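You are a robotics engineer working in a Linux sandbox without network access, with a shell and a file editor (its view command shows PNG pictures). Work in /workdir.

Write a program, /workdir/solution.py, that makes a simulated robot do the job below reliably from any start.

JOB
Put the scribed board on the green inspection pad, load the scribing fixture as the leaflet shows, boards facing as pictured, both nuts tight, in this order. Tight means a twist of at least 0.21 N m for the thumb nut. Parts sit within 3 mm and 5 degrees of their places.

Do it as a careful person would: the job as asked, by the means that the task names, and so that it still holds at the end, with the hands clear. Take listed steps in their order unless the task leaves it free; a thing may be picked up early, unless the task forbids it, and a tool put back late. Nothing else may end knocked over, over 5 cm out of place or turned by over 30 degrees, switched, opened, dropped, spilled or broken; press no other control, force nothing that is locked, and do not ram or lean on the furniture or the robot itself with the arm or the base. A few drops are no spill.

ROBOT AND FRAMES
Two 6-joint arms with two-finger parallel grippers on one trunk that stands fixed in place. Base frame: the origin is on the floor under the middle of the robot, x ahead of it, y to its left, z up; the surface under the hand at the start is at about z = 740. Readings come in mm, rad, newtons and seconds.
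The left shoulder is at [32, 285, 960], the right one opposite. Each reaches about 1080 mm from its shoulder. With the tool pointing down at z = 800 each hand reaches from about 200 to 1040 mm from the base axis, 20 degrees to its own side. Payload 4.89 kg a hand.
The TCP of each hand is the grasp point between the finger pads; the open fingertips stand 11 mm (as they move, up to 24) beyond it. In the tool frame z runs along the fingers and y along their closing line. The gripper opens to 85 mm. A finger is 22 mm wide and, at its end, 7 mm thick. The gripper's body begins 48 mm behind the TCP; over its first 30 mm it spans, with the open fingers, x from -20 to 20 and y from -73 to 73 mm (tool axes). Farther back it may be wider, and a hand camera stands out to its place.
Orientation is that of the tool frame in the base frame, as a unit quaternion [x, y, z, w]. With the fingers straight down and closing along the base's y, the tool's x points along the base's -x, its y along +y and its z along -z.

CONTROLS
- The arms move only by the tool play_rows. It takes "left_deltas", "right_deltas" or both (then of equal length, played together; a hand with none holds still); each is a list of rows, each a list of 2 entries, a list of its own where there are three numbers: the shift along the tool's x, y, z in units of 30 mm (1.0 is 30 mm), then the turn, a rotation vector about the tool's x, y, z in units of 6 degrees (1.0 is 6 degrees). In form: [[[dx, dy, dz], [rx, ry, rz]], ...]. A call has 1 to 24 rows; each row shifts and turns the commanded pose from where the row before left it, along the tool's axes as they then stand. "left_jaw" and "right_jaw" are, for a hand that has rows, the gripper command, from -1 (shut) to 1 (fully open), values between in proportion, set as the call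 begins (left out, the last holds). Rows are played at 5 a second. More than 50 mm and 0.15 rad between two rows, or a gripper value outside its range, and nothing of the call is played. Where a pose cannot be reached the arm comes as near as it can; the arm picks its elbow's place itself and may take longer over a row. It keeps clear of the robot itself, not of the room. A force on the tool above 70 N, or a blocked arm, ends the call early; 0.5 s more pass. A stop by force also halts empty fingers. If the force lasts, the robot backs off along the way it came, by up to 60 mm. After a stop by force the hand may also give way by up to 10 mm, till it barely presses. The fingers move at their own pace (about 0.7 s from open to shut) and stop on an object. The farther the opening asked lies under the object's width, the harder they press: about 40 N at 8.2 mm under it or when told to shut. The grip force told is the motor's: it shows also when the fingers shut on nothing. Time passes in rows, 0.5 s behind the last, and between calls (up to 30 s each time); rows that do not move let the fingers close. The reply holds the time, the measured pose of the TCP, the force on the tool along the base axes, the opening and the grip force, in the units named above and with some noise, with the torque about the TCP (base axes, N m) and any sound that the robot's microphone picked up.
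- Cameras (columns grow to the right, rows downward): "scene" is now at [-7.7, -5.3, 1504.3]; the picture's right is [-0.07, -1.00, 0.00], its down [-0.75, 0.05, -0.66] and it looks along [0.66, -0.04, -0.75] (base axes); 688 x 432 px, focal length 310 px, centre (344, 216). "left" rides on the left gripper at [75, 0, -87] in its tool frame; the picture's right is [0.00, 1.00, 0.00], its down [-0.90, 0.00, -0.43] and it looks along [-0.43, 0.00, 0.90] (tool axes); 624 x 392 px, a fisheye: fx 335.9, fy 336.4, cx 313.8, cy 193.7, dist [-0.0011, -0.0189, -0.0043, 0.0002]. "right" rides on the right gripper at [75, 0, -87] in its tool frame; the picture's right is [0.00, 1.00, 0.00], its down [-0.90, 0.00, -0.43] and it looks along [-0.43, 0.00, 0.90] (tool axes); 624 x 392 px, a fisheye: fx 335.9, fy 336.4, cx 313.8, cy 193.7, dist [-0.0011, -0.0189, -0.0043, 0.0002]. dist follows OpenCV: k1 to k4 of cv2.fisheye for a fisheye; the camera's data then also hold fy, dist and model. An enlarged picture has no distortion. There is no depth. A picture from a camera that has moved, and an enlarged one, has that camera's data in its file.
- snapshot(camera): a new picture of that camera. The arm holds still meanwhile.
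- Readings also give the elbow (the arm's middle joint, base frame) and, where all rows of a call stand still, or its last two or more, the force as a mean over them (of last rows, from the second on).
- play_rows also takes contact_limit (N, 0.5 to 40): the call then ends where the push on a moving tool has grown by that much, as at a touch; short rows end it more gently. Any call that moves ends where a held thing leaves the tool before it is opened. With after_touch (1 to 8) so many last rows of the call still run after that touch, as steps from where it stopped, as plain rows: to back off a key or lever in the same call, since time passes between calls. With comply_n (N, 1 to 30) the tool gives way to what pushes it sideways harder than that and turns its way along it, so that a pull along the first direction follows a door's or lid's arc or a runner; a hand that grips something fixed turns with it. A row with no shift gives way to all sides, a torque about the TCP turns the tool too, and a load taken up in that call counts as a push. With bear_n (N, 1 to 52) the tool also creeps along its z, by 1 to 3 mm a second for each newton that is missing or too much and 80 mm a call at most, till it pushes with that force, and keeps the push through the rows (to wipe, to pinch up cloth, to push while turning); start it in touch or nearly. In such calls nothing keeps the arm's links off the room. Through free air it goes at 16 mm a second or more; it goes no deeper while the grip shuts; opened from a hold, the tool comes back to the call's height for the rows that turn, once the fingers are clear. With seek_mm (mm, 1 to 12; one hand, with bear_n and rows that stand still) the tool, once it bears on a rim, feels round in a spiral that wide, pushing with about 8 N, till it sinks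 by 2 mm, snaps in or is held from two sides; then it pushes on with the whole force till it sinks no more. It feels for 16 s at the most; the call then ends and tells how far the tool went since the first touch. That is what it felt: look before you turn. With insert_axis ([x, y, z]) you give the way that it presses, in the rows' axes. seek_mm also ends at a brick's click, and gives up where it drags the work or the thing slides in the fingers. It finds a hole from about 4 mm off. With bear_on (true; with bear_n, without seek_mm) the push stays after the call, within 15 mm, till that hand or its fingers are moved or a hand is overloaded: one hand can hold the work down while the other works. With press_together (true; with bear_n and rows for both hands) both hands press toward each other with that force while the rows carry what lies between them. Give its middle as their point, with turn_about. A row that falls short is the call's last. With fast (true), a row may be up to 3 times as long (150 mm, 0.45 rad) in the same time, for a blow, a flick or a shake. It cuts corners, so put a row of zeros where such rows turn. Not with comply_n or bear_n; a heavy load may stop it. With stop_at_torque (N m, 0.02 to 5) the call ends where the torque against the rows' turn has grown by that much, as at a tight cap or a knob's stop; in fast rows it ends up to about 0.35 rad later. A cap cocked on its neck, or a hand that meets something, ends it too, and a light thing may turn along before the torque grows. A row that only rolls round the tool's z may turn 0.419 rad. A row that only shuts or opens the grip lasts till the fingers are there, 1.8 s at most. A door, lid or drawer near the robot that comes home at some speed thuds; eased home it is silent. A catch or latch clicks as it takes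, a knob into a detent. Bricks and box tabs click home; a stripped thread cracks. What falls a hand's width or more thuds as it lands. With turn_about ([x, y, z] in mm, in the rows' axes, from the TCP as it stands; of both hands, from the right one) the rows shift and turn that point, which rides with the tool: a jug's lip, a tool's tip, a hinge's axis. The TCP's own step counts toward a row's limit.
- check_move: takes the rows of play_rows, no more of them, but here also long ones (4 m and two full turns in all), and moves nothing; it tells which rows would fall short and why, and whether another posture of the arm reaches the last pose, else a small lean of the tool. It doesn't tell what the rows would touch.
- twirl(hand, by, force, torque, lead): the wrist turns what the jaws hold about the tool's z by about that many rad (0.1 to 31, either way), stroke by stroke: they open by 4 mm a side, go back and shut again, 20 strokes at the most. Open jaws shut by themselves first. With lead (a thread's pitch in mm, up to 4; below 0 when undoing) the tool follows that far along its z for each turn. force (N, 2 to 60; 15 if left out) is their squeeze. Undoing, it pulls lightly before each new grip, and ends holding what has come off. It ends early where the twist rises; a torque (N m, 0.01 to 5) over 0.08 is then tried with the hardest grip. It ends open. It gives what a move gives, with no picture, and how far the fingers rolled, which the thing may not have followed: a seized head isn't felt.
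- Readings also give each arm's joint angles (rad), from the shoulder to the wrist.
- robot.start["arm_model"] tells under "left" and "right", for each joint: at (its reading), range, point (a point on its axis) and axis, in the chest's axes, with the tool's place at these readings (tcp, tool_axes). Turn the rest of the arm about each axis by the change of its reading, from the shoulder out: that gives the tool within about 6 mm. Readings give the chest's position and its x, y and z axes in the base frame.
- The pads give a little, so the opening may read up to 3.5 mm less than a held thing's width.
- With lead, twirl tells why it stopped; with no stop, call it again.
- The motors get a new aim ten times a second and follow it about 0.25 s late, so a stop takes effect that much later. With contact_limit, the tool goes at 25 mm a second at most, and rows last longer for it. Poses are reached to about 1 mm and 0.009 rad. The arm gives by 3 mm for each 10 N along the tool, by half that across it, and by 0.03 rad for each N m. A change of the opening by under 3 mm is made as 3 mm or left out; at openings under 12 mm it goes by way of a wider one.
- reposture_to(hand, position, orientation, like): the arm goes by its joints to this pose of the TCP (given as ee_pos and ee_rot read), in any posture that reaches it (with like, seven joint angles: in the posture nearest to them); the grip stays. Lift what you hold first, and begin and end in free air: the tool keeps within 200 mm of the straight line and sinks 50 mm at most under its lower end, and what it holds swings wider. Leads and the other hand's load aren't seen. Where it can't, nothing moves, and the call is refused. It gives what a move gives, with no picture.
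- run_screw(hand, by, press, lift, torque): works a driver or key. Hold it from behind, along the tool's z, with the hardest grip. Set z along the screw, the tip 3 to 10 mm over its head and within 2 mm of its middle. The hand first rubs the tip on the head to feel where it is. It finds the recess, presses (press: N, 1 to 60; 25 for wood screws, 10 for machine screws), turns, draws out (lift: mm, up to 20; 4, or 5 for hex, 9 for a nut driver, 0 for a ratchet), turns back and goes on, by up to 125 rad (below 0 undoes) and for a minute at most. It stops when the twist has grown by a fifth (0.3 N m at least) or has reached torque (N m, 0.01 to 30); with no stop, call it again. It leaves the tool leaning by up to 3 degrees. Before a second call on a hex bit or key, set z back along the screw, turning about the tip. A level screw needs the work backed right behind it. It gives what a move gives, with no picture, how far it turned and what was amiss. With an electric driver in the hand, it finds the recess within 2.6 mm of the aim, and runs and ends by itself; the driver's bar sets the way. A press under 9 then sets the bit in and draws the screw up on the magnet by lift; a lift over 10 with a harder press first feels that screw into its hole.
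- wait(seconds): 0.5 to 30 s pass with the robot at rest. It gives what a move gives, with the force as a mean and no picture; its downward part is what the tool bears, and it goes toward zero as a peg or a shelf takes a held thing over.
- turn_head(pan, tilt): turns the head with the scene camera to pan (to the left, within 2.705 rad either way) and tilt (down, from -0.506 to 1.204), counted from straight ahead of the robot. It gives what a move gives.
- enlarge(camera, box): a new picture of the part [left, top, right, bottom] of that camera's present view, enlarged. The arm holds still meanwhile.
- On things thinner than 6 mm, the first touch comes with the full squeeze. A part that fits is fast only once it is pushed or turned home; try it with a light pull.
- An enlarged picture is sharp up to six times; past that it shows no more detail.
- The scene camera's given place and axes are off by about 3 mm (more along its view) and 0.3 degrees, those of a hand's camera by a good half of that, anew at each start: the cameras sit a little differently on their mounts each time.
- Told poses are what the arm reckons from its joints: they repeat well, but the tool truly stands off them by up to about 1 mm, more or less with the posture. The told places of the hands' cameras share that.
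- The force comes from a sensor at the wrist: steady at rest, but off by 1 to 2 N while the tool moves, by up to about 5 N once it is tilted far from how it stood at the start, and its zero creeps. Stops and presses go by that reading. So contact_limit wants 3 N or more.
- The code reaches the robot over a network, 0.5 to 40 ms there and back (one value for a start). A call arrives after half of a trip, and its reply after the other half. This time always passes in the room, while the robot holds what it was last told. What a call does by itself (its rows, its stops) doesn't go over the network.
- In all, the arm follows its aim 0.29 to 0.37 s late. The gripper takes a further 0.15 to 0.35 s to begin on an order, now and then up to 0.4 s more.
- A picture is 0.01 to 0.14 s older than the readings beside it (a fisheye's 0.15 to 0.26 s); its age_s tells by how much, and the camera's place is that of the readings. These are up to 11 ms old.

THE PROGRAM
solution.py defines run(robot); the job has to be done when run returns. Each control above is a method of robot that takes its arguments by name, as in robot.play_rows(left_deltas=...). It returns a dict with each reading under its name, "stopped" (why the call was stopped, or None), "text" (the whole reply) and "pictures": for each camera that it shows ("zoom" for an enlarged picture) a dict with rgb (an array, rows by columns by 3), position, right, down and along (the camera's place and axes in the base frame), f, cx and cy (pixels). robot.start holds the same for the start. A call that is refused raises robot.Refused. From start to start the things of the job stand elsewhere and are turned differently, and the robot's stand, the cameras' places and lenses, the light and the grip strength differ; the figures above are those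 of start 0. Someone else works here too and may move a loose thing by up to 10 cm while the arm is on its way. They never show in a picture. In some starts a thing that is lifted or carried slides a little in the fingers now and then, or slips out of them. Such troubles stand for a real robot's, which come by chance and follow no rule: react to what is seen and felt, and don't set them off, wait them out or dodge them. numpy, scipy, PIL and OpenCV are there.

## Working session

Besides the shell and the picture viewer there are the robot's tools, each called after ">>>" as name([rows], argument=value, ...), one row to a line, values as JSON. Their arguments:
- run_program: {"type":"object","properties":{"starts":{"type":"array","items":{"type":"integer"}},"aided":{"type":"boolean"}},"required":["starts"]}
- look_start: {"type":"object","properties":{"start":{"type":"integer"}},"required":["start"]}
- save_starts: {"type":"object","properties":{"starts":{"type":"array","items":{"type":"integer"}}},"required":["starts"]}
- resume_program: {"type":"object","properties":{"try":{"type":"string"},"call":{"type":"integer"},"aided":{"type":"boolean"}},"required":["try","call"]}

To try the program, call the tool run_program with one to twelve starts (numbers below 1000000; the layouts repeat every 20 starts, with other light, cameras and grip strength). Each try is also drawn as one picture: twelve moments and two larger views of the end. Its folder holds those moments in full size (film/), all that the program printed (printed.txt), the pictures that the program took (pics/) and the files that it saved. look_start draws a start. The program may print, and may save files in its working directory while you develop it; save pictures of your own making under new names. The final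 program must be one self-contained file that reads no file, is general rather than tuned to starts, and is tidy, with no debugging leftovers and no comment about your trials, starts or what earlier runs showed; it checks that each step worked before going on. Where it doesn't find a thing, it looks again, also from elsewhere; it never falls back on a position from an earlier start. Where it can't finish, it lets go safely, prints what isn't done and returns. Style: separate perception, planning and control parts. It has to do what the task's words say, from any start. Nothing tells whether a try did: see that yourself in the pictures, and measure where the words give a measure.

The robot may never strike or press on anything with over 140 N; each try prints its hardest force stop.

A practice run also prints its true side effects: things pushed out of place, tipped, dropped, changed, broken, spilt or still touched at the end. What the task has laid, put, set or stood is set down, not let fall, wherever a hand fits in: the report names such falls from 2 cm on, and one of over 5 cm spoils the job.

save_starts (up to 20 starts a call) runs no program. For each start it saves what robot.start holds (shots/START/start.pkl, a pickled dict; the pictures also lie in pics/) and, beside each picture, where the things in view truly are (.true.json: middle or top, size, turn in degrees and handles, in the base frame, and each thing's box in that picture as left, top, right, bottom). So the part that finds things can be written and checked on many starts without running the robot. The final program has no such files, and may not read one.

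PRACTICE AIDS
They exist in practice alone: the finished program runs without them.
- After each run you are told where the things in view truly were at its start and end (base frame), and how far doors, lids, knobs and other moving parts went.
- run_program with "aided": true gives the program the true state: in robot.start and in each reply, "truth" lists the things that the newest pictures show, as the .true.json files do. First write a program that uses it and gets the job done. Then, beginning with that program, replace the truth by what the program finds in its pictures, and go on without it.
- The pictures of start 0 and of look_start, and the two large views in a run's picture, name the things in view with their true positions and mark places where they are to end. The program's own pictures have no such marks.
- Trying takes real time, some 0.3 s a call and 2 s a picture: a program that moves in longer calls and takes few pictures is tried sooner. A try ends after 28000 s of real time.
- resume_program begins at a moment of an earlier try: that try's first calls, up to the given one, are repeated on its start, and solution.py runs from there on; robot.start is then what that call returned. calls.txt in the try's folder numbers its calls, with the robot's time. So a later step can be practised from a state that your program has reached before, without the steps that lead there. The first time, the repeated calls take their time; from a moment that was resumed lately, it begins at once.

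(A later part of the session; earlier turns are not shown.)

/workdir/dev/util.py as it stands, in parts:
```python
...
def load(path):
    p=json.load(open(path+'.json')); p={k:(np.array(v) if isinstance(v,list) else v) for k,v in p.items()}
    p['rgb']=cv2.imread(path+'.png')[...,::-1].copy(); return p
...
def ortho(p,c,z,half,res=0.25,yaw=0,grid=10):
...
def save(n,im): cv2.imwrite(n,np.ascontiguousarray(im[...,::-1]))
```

>>> run_program(starts=[0,1,2,3,4,5,6,7,8,9], aided=true)

```text
start 0: the program ran to its end; ended at 3 s after 7 calls; force stops 0; side effects: none; picture: runs/006_start0/film.png
truly, at the start (base frame, mm): scribed board middle [629.0, -20.0, 765.0], turned -90.0 degrees; green inspection pad top [515.0, -20.0, 742.0], turned 90.0 degrees; small copper board middle [677.0, 386.0, 759.0], turned -113.0 degrees; small copper board middle [650.0, 328.0, 759.0], turned 63.0 degrees; small copper board middle [623.0, 270.0, 759.0], turned -118.0 degrees; small copper board middle [611.0, 416.0, 759.0], turned 68.0 degrees; small copper board middle [585.0, 358.0, 759.0], turned -114.0 degrees; small copper board middle [558.0, 300.0, 759.0], turned 62.0 degrees; window mask middle [794.0, -439.0, 755.0], turned -45.0 degrees; locating pin middle [546.0, -193.0, 766.0], turned 66.0 degrees; locating pin middle [528.0, -234.0, 766.0], turned 66.0 degrees; thumb nut middle [719.0, -244.0, 747.0], turned -32.0 degrees; thumb nut middle [540.0, -125.0, 747.0], turned 10.0 degrees; pin holder middle [517.0, -259.0, 748.0], turned -114.0 degrees; feed plate middle [617.0, 343.0, 749.0], turned -115.0 degrees; leaflet middle [879.0, -12.0, 873.0], turned -90.0 degrees
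truly, at the end (base frame, mm): scribed board middle [629.0, -20.0, 765.0], turned -90.0 degrees; green inspection pad top [515.0, -20.0, 742.0], turned 90.0 degrees; small copper board middle [677.0, 386.0, 759.0], turned -113.0 degrees; small copper board middle [650.0, 328.0, 759.0], turned 63.0 degrees; small copper board middle [623.0, 270.0, 759.0], turned -118.0 degrees; small copper board middle [611.0, 416.0, 759.0], turned 68.0 degrees; small copper board middle [585.0, 358.0, 759.0], turned -114.0 degrees; small copper board middle [558.0, 300.0, 759.0], turned 62.0 degrees; window mask middle [794.0, -439.0, 755.0], turned -45.0 degrees; locating pin middle [546.0, -193.0, 766.0], turned 66.0 degrees; locating pin middle [528.0, -234.0, 766.0], turned 66.0 degrees; thumb nut middle [719.0, -244.0, 747.0], turned -32.0 degrees; thumb nut middle [540.0, -125.0, 747.0], turned 10.0 degrees; feed plate middle [617.0, 343.0, 749.0], turned -115.0 degrees; pin holder middle [517.0, -259.0, 748.0], turned -114.0 degrees

start 1: the program ran to its end; ended at 3 s after 7 calls; force stops 0; side effects: none; picture: runs/006_start1/film.png
truly, at the start (base frame, mm): scribed board middle [679.0, 30.0, 765.0], turned -90.0 degrees; green inspection pad top [565.0, 30.0, 742.0], turned 90.0 degrees; small copper board middle [682.0, 364.0, 759.0], turned -91.0 degrees; small copper board middle [679.0, 300.0, 759.0], turned 85.0 degrees; small copper board middle [676.0, 236.0, 759.0], turned -96.0 degrees; small copper board middle [610.0, 368.0, 759.0], turned 90.0 degrees; small copper board middle [607.0, 304.0, 759.0], turned -92.0 degrees; small copper board middle [604.0, 240.0, 759.0], turned 84.0 degrees; window mask middle [792.0,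 -339.0, 755.0], turned 109.0 degrees; locating pin middle [447.0, -150.0, 766.0], turned 115.0 degrees; locating pin middle [466.0, -190.0, 766.0], turned 115.0 degrees; thumb nut middle [691.0, -157.0, 747.0], turned -71.0 degrees; thumb nut middle [751.0, -146.0, 747.0], turned -94.0 degrees; feed plate middle [643.0, 302.0, 749.0], turned -93.0 degrees; pin holder middle [478.0, -215.0, 748.0], turned -65.0 degrees
truly, at the end (base frame, mm): scribed board middle [679.0, 30.0, 765.0], turned -90.0 degrees; green inspection pad top [565.0, 30.0, 742.0], turned 90.0 degrees; small copper board middle [682.0, 364.0, 759.0], turned -91.0 degrees; small copper board middle [679.0, 300.0, 759.0], turned 85.0 degrees; small copper board middle [676.0, 236.0, 759.0], turned -96.0 degrees; small copper board middle [610.0, 368.0, 759.0], turned 90.0 degrees; small copper board middle [607.0, 304.0, 759.0], turned -92.0 degrees; small copper board middle [604.0, 240.0, 759.0], turned 84.0 degrees; window mask middle [792.0, -339.0, 755.0], turned 109.0 degrees; locating pin middle [447.0, -150.0, 766.0], turned 115.0 degrees; locating pin middle [466.0, -190.0, 766.0], turned 115.0 degrees; thumb nut middle [691.0, -157.0, 747.0], turned -71.0 degrees; thumb nut middle [751.0, -146.0, 747.0], turned -94.0 degrees; feed plate middle [643.0, 302.0, 749.0], turned -93.0 degrees; pin holder middle [478.0, -215.0, 748.0], turned -65.0 degrees; red board pack middle [625.0, -720.0, 750.0], turned -94.0 degrees

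start 2: the program ran to its end; ended at 3 s after 7 calls; force stops 0; side effects: none; picture: runs/006_start2/film.png
truly, at the start (base frame, mm): scribed board middle [679.0, 30.0, 765.0], turned -90.0 degrees; green inspection pad top [565.0, 30.0, 742.0], turned 90.0 degrees; small copper board middle [673.0, 342.0, 759.0], turned -119.0 degrees; small copper board middle [640.0, 287.0, 759.0], turned 57.0 degrees; small copper board middle [607.0, 232.0, 759.0], turned -124.0 degrees; small copper board middle [611.0, 379.0, 759.0], turned 62.0 degrees; small copper board middle [578.0, 324.0, 759.0], turned -120.0 degrees; small copper board middle [545.0, 269.0, 759.0], turned 56.0 degrees; window mask middle [865.0, -351.0, 755.0], turned 123.0 degrees; locating pin middle [607.0, -133.0, 766.0], turned 111.0 degrees; locating pin middle [623.0, -175.0, 766.0], turned 111.0 degrees; thumb nut middle [741.0, -78.0, 761.0], turned -73.0 degrees; thumb nut middle [638.0, -310.0, 747.0], turned 12.0 degrees; pin holder middle [633.0, -200.0, 748.0], turned -69.0 degrees; feed plate middle [609.0, 306.0, 749.0], turned -121.0 degrees; leaflet middle [924.0, 58.0, 873.0], turned -88.0 degrees
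truly, at the end (base frame, mm): scribed board middle [679.0, 30.0, 765.0], turned -90.0 degrees; green inspection pad top [565.0, 30.0, 742.0], turned 90.0 degrees; small copper board middle [673.0, 342.0, 759.0], turned -119.0 degrees; small copper board middle [640.0, 287.0, 759.0], turned 57.0 degrees; small copper board middle [607.0, 232.0, 759.0], turned -124.0 degrees; small copper board middle [611.0, 379.0, 759.0], turned 62.0 degrees; small copper board middle [578.0, 324.0, 759.0], turned -120.0 degrees; small copper board middle [545.0, 269.0, 759.0], turned 56.0 degrees; window mask middle [865.0, -351.0, 755.0], turned 123.0 degrees; locating pin middle [607.0, -133.0, 766.0], turned 111.0 degrees; locating pin middle [623.0, -175.0, 766.0], turned 111.0 degrees; thumb nut middle [741.0, -78.0, 761.0], turned -73.0 degrees; thumb nut middle [638.0, -310.0, 747.0], turned 12.0 degrees; feed plate middle [609.0, 306.0, 749.0], turned -121.0 degrees; pin holder middle [633.0, -200.0, 748.0], turned -69.0 degrees; red board pack middle [625.0, -720.0, 750.0], turned -94.0 degrees

start 3: the program ran to its end; ended at 3 s after 7 calls; force stops 0; side effects: none; picture: runs/006_start3/film.png
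truly, at the start (base frame, mm): scribed board middle [729.0, -20.0, 765.0], turned -90.0 degrees; green inspection pad top [615.0, -20.0, 742.0], turned 90.0 degrees; small copper board middle [694.0, 358.0, 759.0], turned -106.0 degrees; small copper board middle [674.0, 298.0, 759.0], turned 70.0 degrees; small copper board middle [653.0, 237.0, 759.0], turned -111.0 degrees; small copper board middle [626.0, 381.0, 759.0], turned 75.0 degrees; small copper board middle [605.0, 320.0, 759.0], turned -107.0 degrees; small copper board middle [585.0, 260.0, 759.0], turned 69.0 degrees; window mask middle [908.0, -387.0, 755.0], turned 109.0 degrees; locating pin middle [550.0, -146.0, 766.0], turned 104.0 degrees; locating pin middle [561.0, -190.0, 766.0], turned 104.0 degrees; thumb nut middle [652.0, -395.0, 747.0], turned 85.0 degrees; thumb nut middle [550.0, -353.0, 747.0], turned -126.0 degrees; feed plate middle [640.0, 309.0, 749.0], turned -108.0 degrees; pin holder middle [568.0, -216.0, 748.0], turned -76.0 degrees; leaflet middle [971.0, 100.0, 873.0], turned -85.0 degrees
truly, at the end (base frame, mm): scribed board middle [729.0, -20.0, 765.0], turned -90.0 degrees; green inspection pad top [615.0, -20.0, 742.0], turned 90.0 degrees; small copper board middle [694.0, 358.0, 759.0], turned -106.0 degrees; small copper board middle [674.0, 298.0, 759.0], turned 70.0 degrees; small copper board middle [653.0, 237.0, 759.0], turned -111.0 degrees; small copper board middle [626.0, 381.0, 759.0], turned 75.0 degrees; small copper board middle [605.0, 320.0, 759.0], turned -107.0 degrees; small copper board middle [585.0, 260.0, 759.0], turned 69.0 degrees; window mask middle [908.0, -387.0, 755.0], turned 109.0 degrees; locating pin middle [550.0, -146.0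, 766.0], turned 104.0 degrees; locating pin middle [561.0, -190.0, 766.0], turned 104.0 degrees; thumb nut middle [652.0, -395.0, 747.0], turned 85.0 degrees; thumb nut middle [550.0, -353.0, 747.0], turned -126.0 degrees; feed plate middle [640.0, 309.0, 749.0], turned -108.0 degrees; pin holder middle [568.0, -216.0, 748.0], turned -76.0 degrees

start 4: the program ran to its end; ended at 3 s after 7 calls; force stops 0; side effects: none; picture: runs/006_start4/film.png
truly, at the start (base frame, mm): scribed board middle [729.0, -20.0, 765.0], turned -90.0 degrees; green inspection pad top [615.0, -20.0, 742.0], turned 90.0 degrees; small copper board middle [828.0, 320.0, 759.0], turned -88.0 degrees; small copper board middle [829.0, 256.0, 759.0], turned 88.0 degrees; small copper board middle [829.0, 192.0, 759.0], turned -93.0 degrees; small copper board middle [756.0, 319.0, 759.0], turned 93.0 degrees; small copper board middle [757.0, 255.0, 759.0], turned -89.0 degrees; small copper board middle [757.0, 191.0, 759.0], turned 87.0 degrees; window mask middle [902.0, -395.0, 755.0], turned 138.0 degrees; locating pin middle [602.0, -188.0, 766.0], turned 51.0 degrees; locating pin middle [574.0, -224.0, 766.0], turned 51.0 degrees; thumb nut middle [808.0, 10.0, 761.0], turned -78.0 degrees; thumb nut middle [660.0, -409.0, 747.0], turned -147.0 degrees; pin holder middle [557.0, -245.0, 748.0], turned -129.0 degrees; feed plate middle [793.0, 255.0, 749.0], turned -90.0 degrees; leaflet middle [986.0, 39.0, 873.0], turned -88.0 degrees
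truly, at the end (base frame, mm): scribed board middle [729.0, -20.0, 765.0], turned -90.0 degrees; green inspection pad top [615.0, -20.0, 742.0], turned 90.0 degrees; small copper board middle [828.0, 320.0, 759.0], turned -88.0 degrees; small copper board middle [829.0, 256.0, 759.0], turned 88.0 degrees; small copper board middle [829.0, 192.0, 759.0], turned -93.0 degrees; small copper board middle [756.0, 319.0, 759.0], turned 93.0 degrees; small copper board middle [757.0, 255.0, 759.0], turned -89.0 degrees; small copper board middle [757.0, 191.0, 759.0], turned 87.0 degrees; window mask middle [902.0, -395.0, 755.0], turned 138.0 degrees; locating pin middle [602.0, -188.0, 766.0], turned 51.0 degrees; locating pin middle [574.0, -224.0, 766.0], turned 51.0 degrees; thumb nut middle [808.0, 10.0, 761.0], turned -78.0 degrees; thumb nut middle [660.0, -409.0, 747.0], turned -147.0 degrees; pin holder middle [557.0, -245.0, 748.0], turned -129.0 degrees

start 5: the program ran to its end; ended at 3 s after 7 calls; force stops 0; side effects: none; picture: runs/006_start5/film.png
truly, at the start (base frame, mm): scribed board middle [629.0, -20.0, 765.0], turned -90.0 degrees; green inspection pad top [515.0, -20.0, 742.0], turned 90.0 degrees; small copper board middle [619.0, 363.0, 759.0], turned -87.0 degrees; small copper board middle [620.0, 299.0, 759.0], turned 89.0 degrees; small copper board middle [620.0, 235.0, 759.0], turned -92.0 degrees; small copper board middle [547.0, 363.0, 759.0], turned 94.0 degrees; small copper board middle [548.0, 299.0, 759.0], turned -88.0 degrees; small copper board middle [548.0, 235.0, 759.0], turned 88.0 degrees; window mask middle [759.0, -395.0, 755.0], turned -43.0 degrees; locating pin middle [524.0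, -175.0, 766.0], turned 91.0 degrees; locating pin middle [525.0, -220.0, 766.0], turned 91.0 degrees; thumb nut middle [645.0, -141.0, 761.0], turned 116.0 degrees; thumb nut middle [460.0, -211.0, 747.0], turned -58.0 degrees; feed plate middle [584.0, 299.0, 749.0], turned -89.0 degrees; pin holder middle [525.0, -247.0, 748.0], turned -89.0 degrees; leaflet middle [897.0, -23.0, 873.0], turned -89.0 degrees
truly, at the end (base frame, mm): scribed board middle [629.0, -20.0, 765.0], turned -90.0 degrees; green inspection pad top [515.0, -20.0, 742.0], turned 90.0 degrees; small copper board middle [619.0, 363.0, 759.0], turned -87.0 degrees; small copper board middle [620.0, 299.0, 759.0], turned 89.0 degrees; small copper board middle [620.0, 235.0, 759.0], turned -92.0 degrees; small copper board middle [547.0, 363.0, 759.0], turned 94.0 degrees; small copper board middle [548.0, 299.0, 759.0], turned -88.0 degrees; small copper board middle [548.0, 235.0, 759.0], turned 88.0 degrees; window mask middle [759.0, -395.0, 755.0], turned -43.0 degrees; locating pin middle [524.0, -175.0, 766.0], turned 91.0 degrees; locating pin middle [525.0, -220.0, 766.0], turned 91.0 degrees; thumb nut middle [645.0, -141.0, 761.0], turned 116.0 degrees; thumb nut middle [460.0, -211.0, 747.0], turned -58.0 degrees; feed plate middle [584.0, 299.0, 749.0], turned -89.0 degrees; pin holder middle [525.0, -247.0, 748.0], turned -89.0 degrees

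start 6: the program ran to its end; ended at 3 s after 7 calls; force stops 0; side effects: none; picture: runs/006_start6/film.png
truly, at the start (base frame, mm): scribed board middle [679.0, 30.0, 765.0], turned -90.0 degrees; green inspection pad top [565.0, 30.0, 742.0], turned 90.0 degrees; small copper board middle [648.0, 326.0, 759.0], turned -112.0 degrees; small copper board middle [622.0, 268.0, 759.0], turned 64.0 degrees; small copper board middle [596.0, 209.0, 759.0], turned -117.0 degrees; small copper board middle [582.0, 355.0, 759.0], turned 69.0 degrees; small copper board middle [556.0, 297.0, 759.0], turned -113.0 degrees; small copper board middle [530.0, 238.0, 759.0], turned 63.0 degrees; window mask middle [821.0, -336.0, 755.0], turned 59.0 degrees; locating pin middle [591.0, -163.0, 766.0], turned 94.0 degrees; locating pin middle [594.0, -208.0, 766.0], turned 94.0 degrees; thumb nut middle [533.0, -117.0, 747.0], turned -136.0 degrees; thumb nut middle [518.0, -229.0, 747.0], turned -21.0 degrees; pin holder middle [596.0, -235.0, 748.0], turned -86.0 degrees; feed plate middle [589.0, 282.0, 749.0], turned -114.0 degrees; leaflet middle [927.0, 53.0, 873.0], turned -87.0 degrees
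truly, at the end (base frame, mm): scribed board middle [679.0, 30.0, 765.0], turned -90.0 degrees; green inspection pad top [565.0, 30.0, 742.0], turned 90.0 degrees; small copper board middle [648.0, 326.0, 759.0], turned -112.0 degrees; small copper board middle [622.0, 268.0, 759.0], turned 64.0 degrees; small copper board middle [596.0, 209.0, 759.0], turned -117.0 degrees; small copper board middle [582.0, 355.0, 759.0], turned 69.0 degrees; small copper board middle [556.0, 297.0, 759.0], turned -113.0 degrees; small copper board middle [530.0, 238.0, 759.0], turned 63.0 degrees; window mask middle [821.0, -336.0, 755.0], turned 59.0 degrees; locating pin middle [591.0, -163.0, 766.0], turned 94.0 degrees; locating pin middle [594.0, -208.0, 766.0], turned 94.0 degrees; thumb nut middle [533.0, -117.0, 747.0], turned -136.0 degrees; thumb nut middle [518.0, -229.0, 747.0], turned -21.0 degrees; feed plate middle [589.0, 282.0, 749.0], turned -114.0 degrees; pin holder middle [596.0, -235.0, 748.0], turned -86.0 degrees; red board pack middle [625.0, -720.0, 750.0], turned -94.0 degrees

start 7: the program ran to its end; ended at 3 s after 7 calls; force stops 0; side effects: none; picture: runs/006_start7/film.png
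truly, at the start (base frame, mm): scribed board middle [679.0, 80.0, 765.0], turned -90.0 degrees; green inspection pad top [565.0, 80.0, 742.0], turned 90.0 degrees; small copper board middle [621.0, 441.0, 759.0], turned -62.0 degrees; small copper board middle [649.0, 384.0, 759.0], turned 114.0 degrees; small copper board middle [677.0, 326.0, 759.0], turned -67.0 degrees; small copper board middle [556.0, 410.0, 759.0], turned 119.0 degrees; small copper board middle [584.0, 352.0, 759.0], turned -63.0 degrees; small copper board middle [612.0, 295.0, 759.0], turned 113.0 degrees; window mask middle [805.0, -306.0, 755.0], turned 90.0 degrees; locating pin middle [522.0, -81.0, 766.0], turned 75.0 degrees; locating pin middle [511.0, -125.0, 766.0], turned 75.0 degrees; thumb nut middle [694.0, -78.0, 747.0], turned -117.0 degrees; thumb nut middle [673.0, -297.0, 747.0], turned -16.0 degrees; pin holder middle [504.0, -151.0, 748.0], turned -105.0 degrees; feed plate middle [617.0, 368.0, 749.0], turned -64.0 degrees
truly, at the end (base frame, mm): scribed board middle [679.0, 80.0, 765.0], turned -90.0 degrees; green inspection pad top [565.0, 80.0, 742.0], turned 90.0 degrees; small copper board middle [621.0, 441.0, 759.0], turned -62.0 degrees; small copper board middle [649.0, 384.0, 759.0], turned 114.0 degrees; small copper board middle [677.0, 326.0, 759.0], turned -67.0 degrees; small copper board middle [556.0, 410.0, 759.0], turned 119.0 degrees; small copper board middle [584.0, 352.0, 759.0], turned -63.0 degrees; small copper board middle [612.0, 295.0, 759.0], turned 113.0 degrees; window mask middle [805.0, -306.0, 755.0], turned 90.0 degrees; locating pin middle [522.0, -81.0, 766.0], turned 75.0 degrees; locating pin middle [511.0, -125.0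, 766.0], turned 75.0 degrees; thumb nut middle [694.0, -78.0, 747.0], turned -117.0 degrees; thumb nut middle [673.0, -297.0, 747.0], turned -16.0 degrees; feed plate middle [617.0, 368.0, 749.0], turned -64.0 degrees; red board pack middle [625.0, -670.0, 750.0], turned -94.0 degrees; pin holder middle [504.0, -151.0, 748.0], turned -105.0 degrees

start 8: the program ran to its end; ended at 3 s after 7 calls; force stops 0; side effects: none; picture: runs/006_start8/film.png
truly, at the start (base frame, mm): scribed board middle [629.0, -20.0, 765.0], turned -90.0 degrees; green inspection pad top [515.0, -20.0, 742.0], turned 90.0 degrees; small copper board middle [658.0, 376.0, 759.0], turned -67.0 degrees; small copper board middle [680.0, 316.0, 759.0], turned 109.0 degrees; small copper board middle [703.0, 256.0, 759.0], turned -72.0 degrees; small copper board middle [590.0, 350.0, 759.0], turned 114.0 degrees; small copper board middle [613.0, 290.0, 759.0], turned -68.0 degrees; small copper board middle [636.0, 230.0, 759.0], turned 108.0 degrees; window mask middle [744.0, -349.0, 755.0], turned 150.0 degrees; locating pin middle [515.0, -239.0, 766.0], turned 90.0 degrees; locating pin middle [515.0, -284.0, 766.0], turned 90.0 degrees; thumb nut middle [645.0, -125.0, 761.0], turned -6.0 degrees; thumb nut middle [451.0, -330.0, 747.0], turned -94.0 degrees; pin holder middle [515.0, -311.0, 748.0], turned -90.0 degrees; feed plate middle [647.0, 303.0, 749.0], turned -69.0 degrees; leaflet middle [878.0, 40.0, 873.0], turned -88.0 degrees
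truly, at the end (base frame, mm): scribed board middle [629.0, -20.0, 765.0], turned -90.0 degrees; green inspection pad top [515.0, -20.0, 742.0], turned 90.0 degrees; small copper board middle [658.0, 376.0, 759.0], turned -67.0 degrees; small copper board middle [680.0, 316.0, 759.0], turned 109.0 degrees; small copper board middle [703.0, 256.0, 759.0], turned -72.0 degrees; small copper board middle [590.0, 350.0, 759.0], turned 114.0 degrees; small copper board middle [613.0, 290.0, 759.0], turned -68.0 degrees; small copper board middle [636.0, 230.0, 759.0], turned 108.0 degrees; window mask middle [744.0, -349.0, 755.0], turned 150.0 degrees; locating pin middle [515.0, -239.0, 766.0], turned 90.0 degrees; locating pin middle [515.0, -284.0, 766.0], turned 90.0 degrees; thumb nut middle [645.0, -125.0, 761.0], turned -6.0 degrees; thumb nut middle [451.0, -330.0, 747.0], turned -94.0 degrees; pin holder middle [515.0, -311.0, 748.0], turned -90.0 degrees; feed plate middle [647.0, 303.0, 749.0], turned -69.0 degrees

start 9: the program ran to its end; ended at 3 s after 7 calls; force stops 0; side effects: none; picture: runs/006_start9/film.png
truly, at the start (base frame, mm): scribed board middle [629.0, -20.0, 765.0], turned -90.0 degrees; green inspection pad top [515.0, -20.0, 742.0], turned 90.0 degrees; small copper board middle [650.0, 409.0, 759.0], turned -60.0 degrees; small copper board middle [680.0, 352.0, 759.0], turned 116.0 degrees; small copper board middle [710.0, 296.0, 759.0], turned -65.0 degrees; small copper board middle [586.0, 374.0, 759.0], turned 121.0 degrees; small copper board middle [616.0, 318.0, 759.0], turned -61.0 degrees; small copper board middle [647.0, 262.0, 759.0], turned 115.0 degrees; window mask middle [743.0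, -425.0, 755.0], turned -102.0 degrees; locating pin middle [583.0, -239.0, 766.0], turned 81.0 degrees; locating pin middle [577.0, -283.0, 766.0], turned 81.0 degrees; thumb nut middle [501.0, -361.0, 747.0], turned 173.0 degrees; thumb nut middle [482.0, -113.0, 747.0], turned -172.0 degrees; pin holder middle [573.0, -310.0, 748.0], turned -99.0 degrees; feed plate middle [648.0, 335.0, 749.0], turned -62.0 degrees; leaflet middle [879.0, -14.0, 873.0], turned -88.0 degrees
truly, at the end (base frame, mm): scribed board middle [629.0, -20.0, 765.0], turned -90.0 degrees; green inspection pad top [515.0, -20.0, 742.0], turned 90.0 degrees; small copper board middle [650.0, 409.0, 759.0], turned -60.0 degrees; small copper board middle [680.0, 352.0, 759.0], turned 116.0 degrees; small copper board middle [710.0, 296.0, 759.0], turned -65.0 degrees; small copper board middle [586.0, 374.0, 759.0], turned 121.0 degrees; small copper board middle [616.0, 318.0, 759.0], turned -61.0 degrees; small copper board middle [647.0, 262.0, 759.0], turned 115.0 degrees; window mask middle [743.0, -425.0, 755.0], turned -102.0 degrees; locating pin middle [583.0, -239.0, 766.0], turned 81.0 degrees; locating pin middle [577.0, -283.0, 766.0], turned 81.0 degrees; thumb nut middle [501.0, -361.0, 747.0], turned 173.0 degrees; thumb nut middle [482.0, -113.0, 747.0], turned -172.0 degrees; pin holder middle [573.0, -310.0, 748.0], turned -99.0 degrees; feed plate middle [648.0, 335.0, 749.0], turned -62.0 degrees
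```

```bash
cd /workdir; ls runs/006_start0/pics; cat > /tmp/a.py <<'EOF'
import sys,glob; sys.path.insert(0,'dev')
from util import *
ims=[]
for s in range(10):
    f=sorted(glob.glob(f'runs/006_start{s}/pics/*zoom.png'))[-1]; im=cv2.imread(f)[...,::-1]
    ims.append(cv2.resize(im[200:420,330:680],None,fx=1.1,fy=1.1))
ims+= [ims[0]*0]*2
save('out/a.png',np.vstack([np.hstack(ims[i:i+4]) for i in (0,4,8)]))
p=load('runs/003_start0/pics/035_zoom'); q=load('runs/003_start0/pics/007_zoom')
a=ortho(p,(585,358),760,(35,30),0.1,-24,5); b=ortho(q,(630.5,-19.8),766,(35,30),0.1,0,5)
save('out/b.png',np.hstack([a,b]))
EOF
python3 /tmp/a.py
```

```text
000_left.json
000_left.png
000_right.json
000_right.png
000_scene.json
000_scene.png
003_scene.json
003_scene.png
004_zoom.json
004_zoom.png
005_zoom.json
005_zoom.png
006_zoom.json
006_zoom.png
007_zoom.json
007_zoom.png
```

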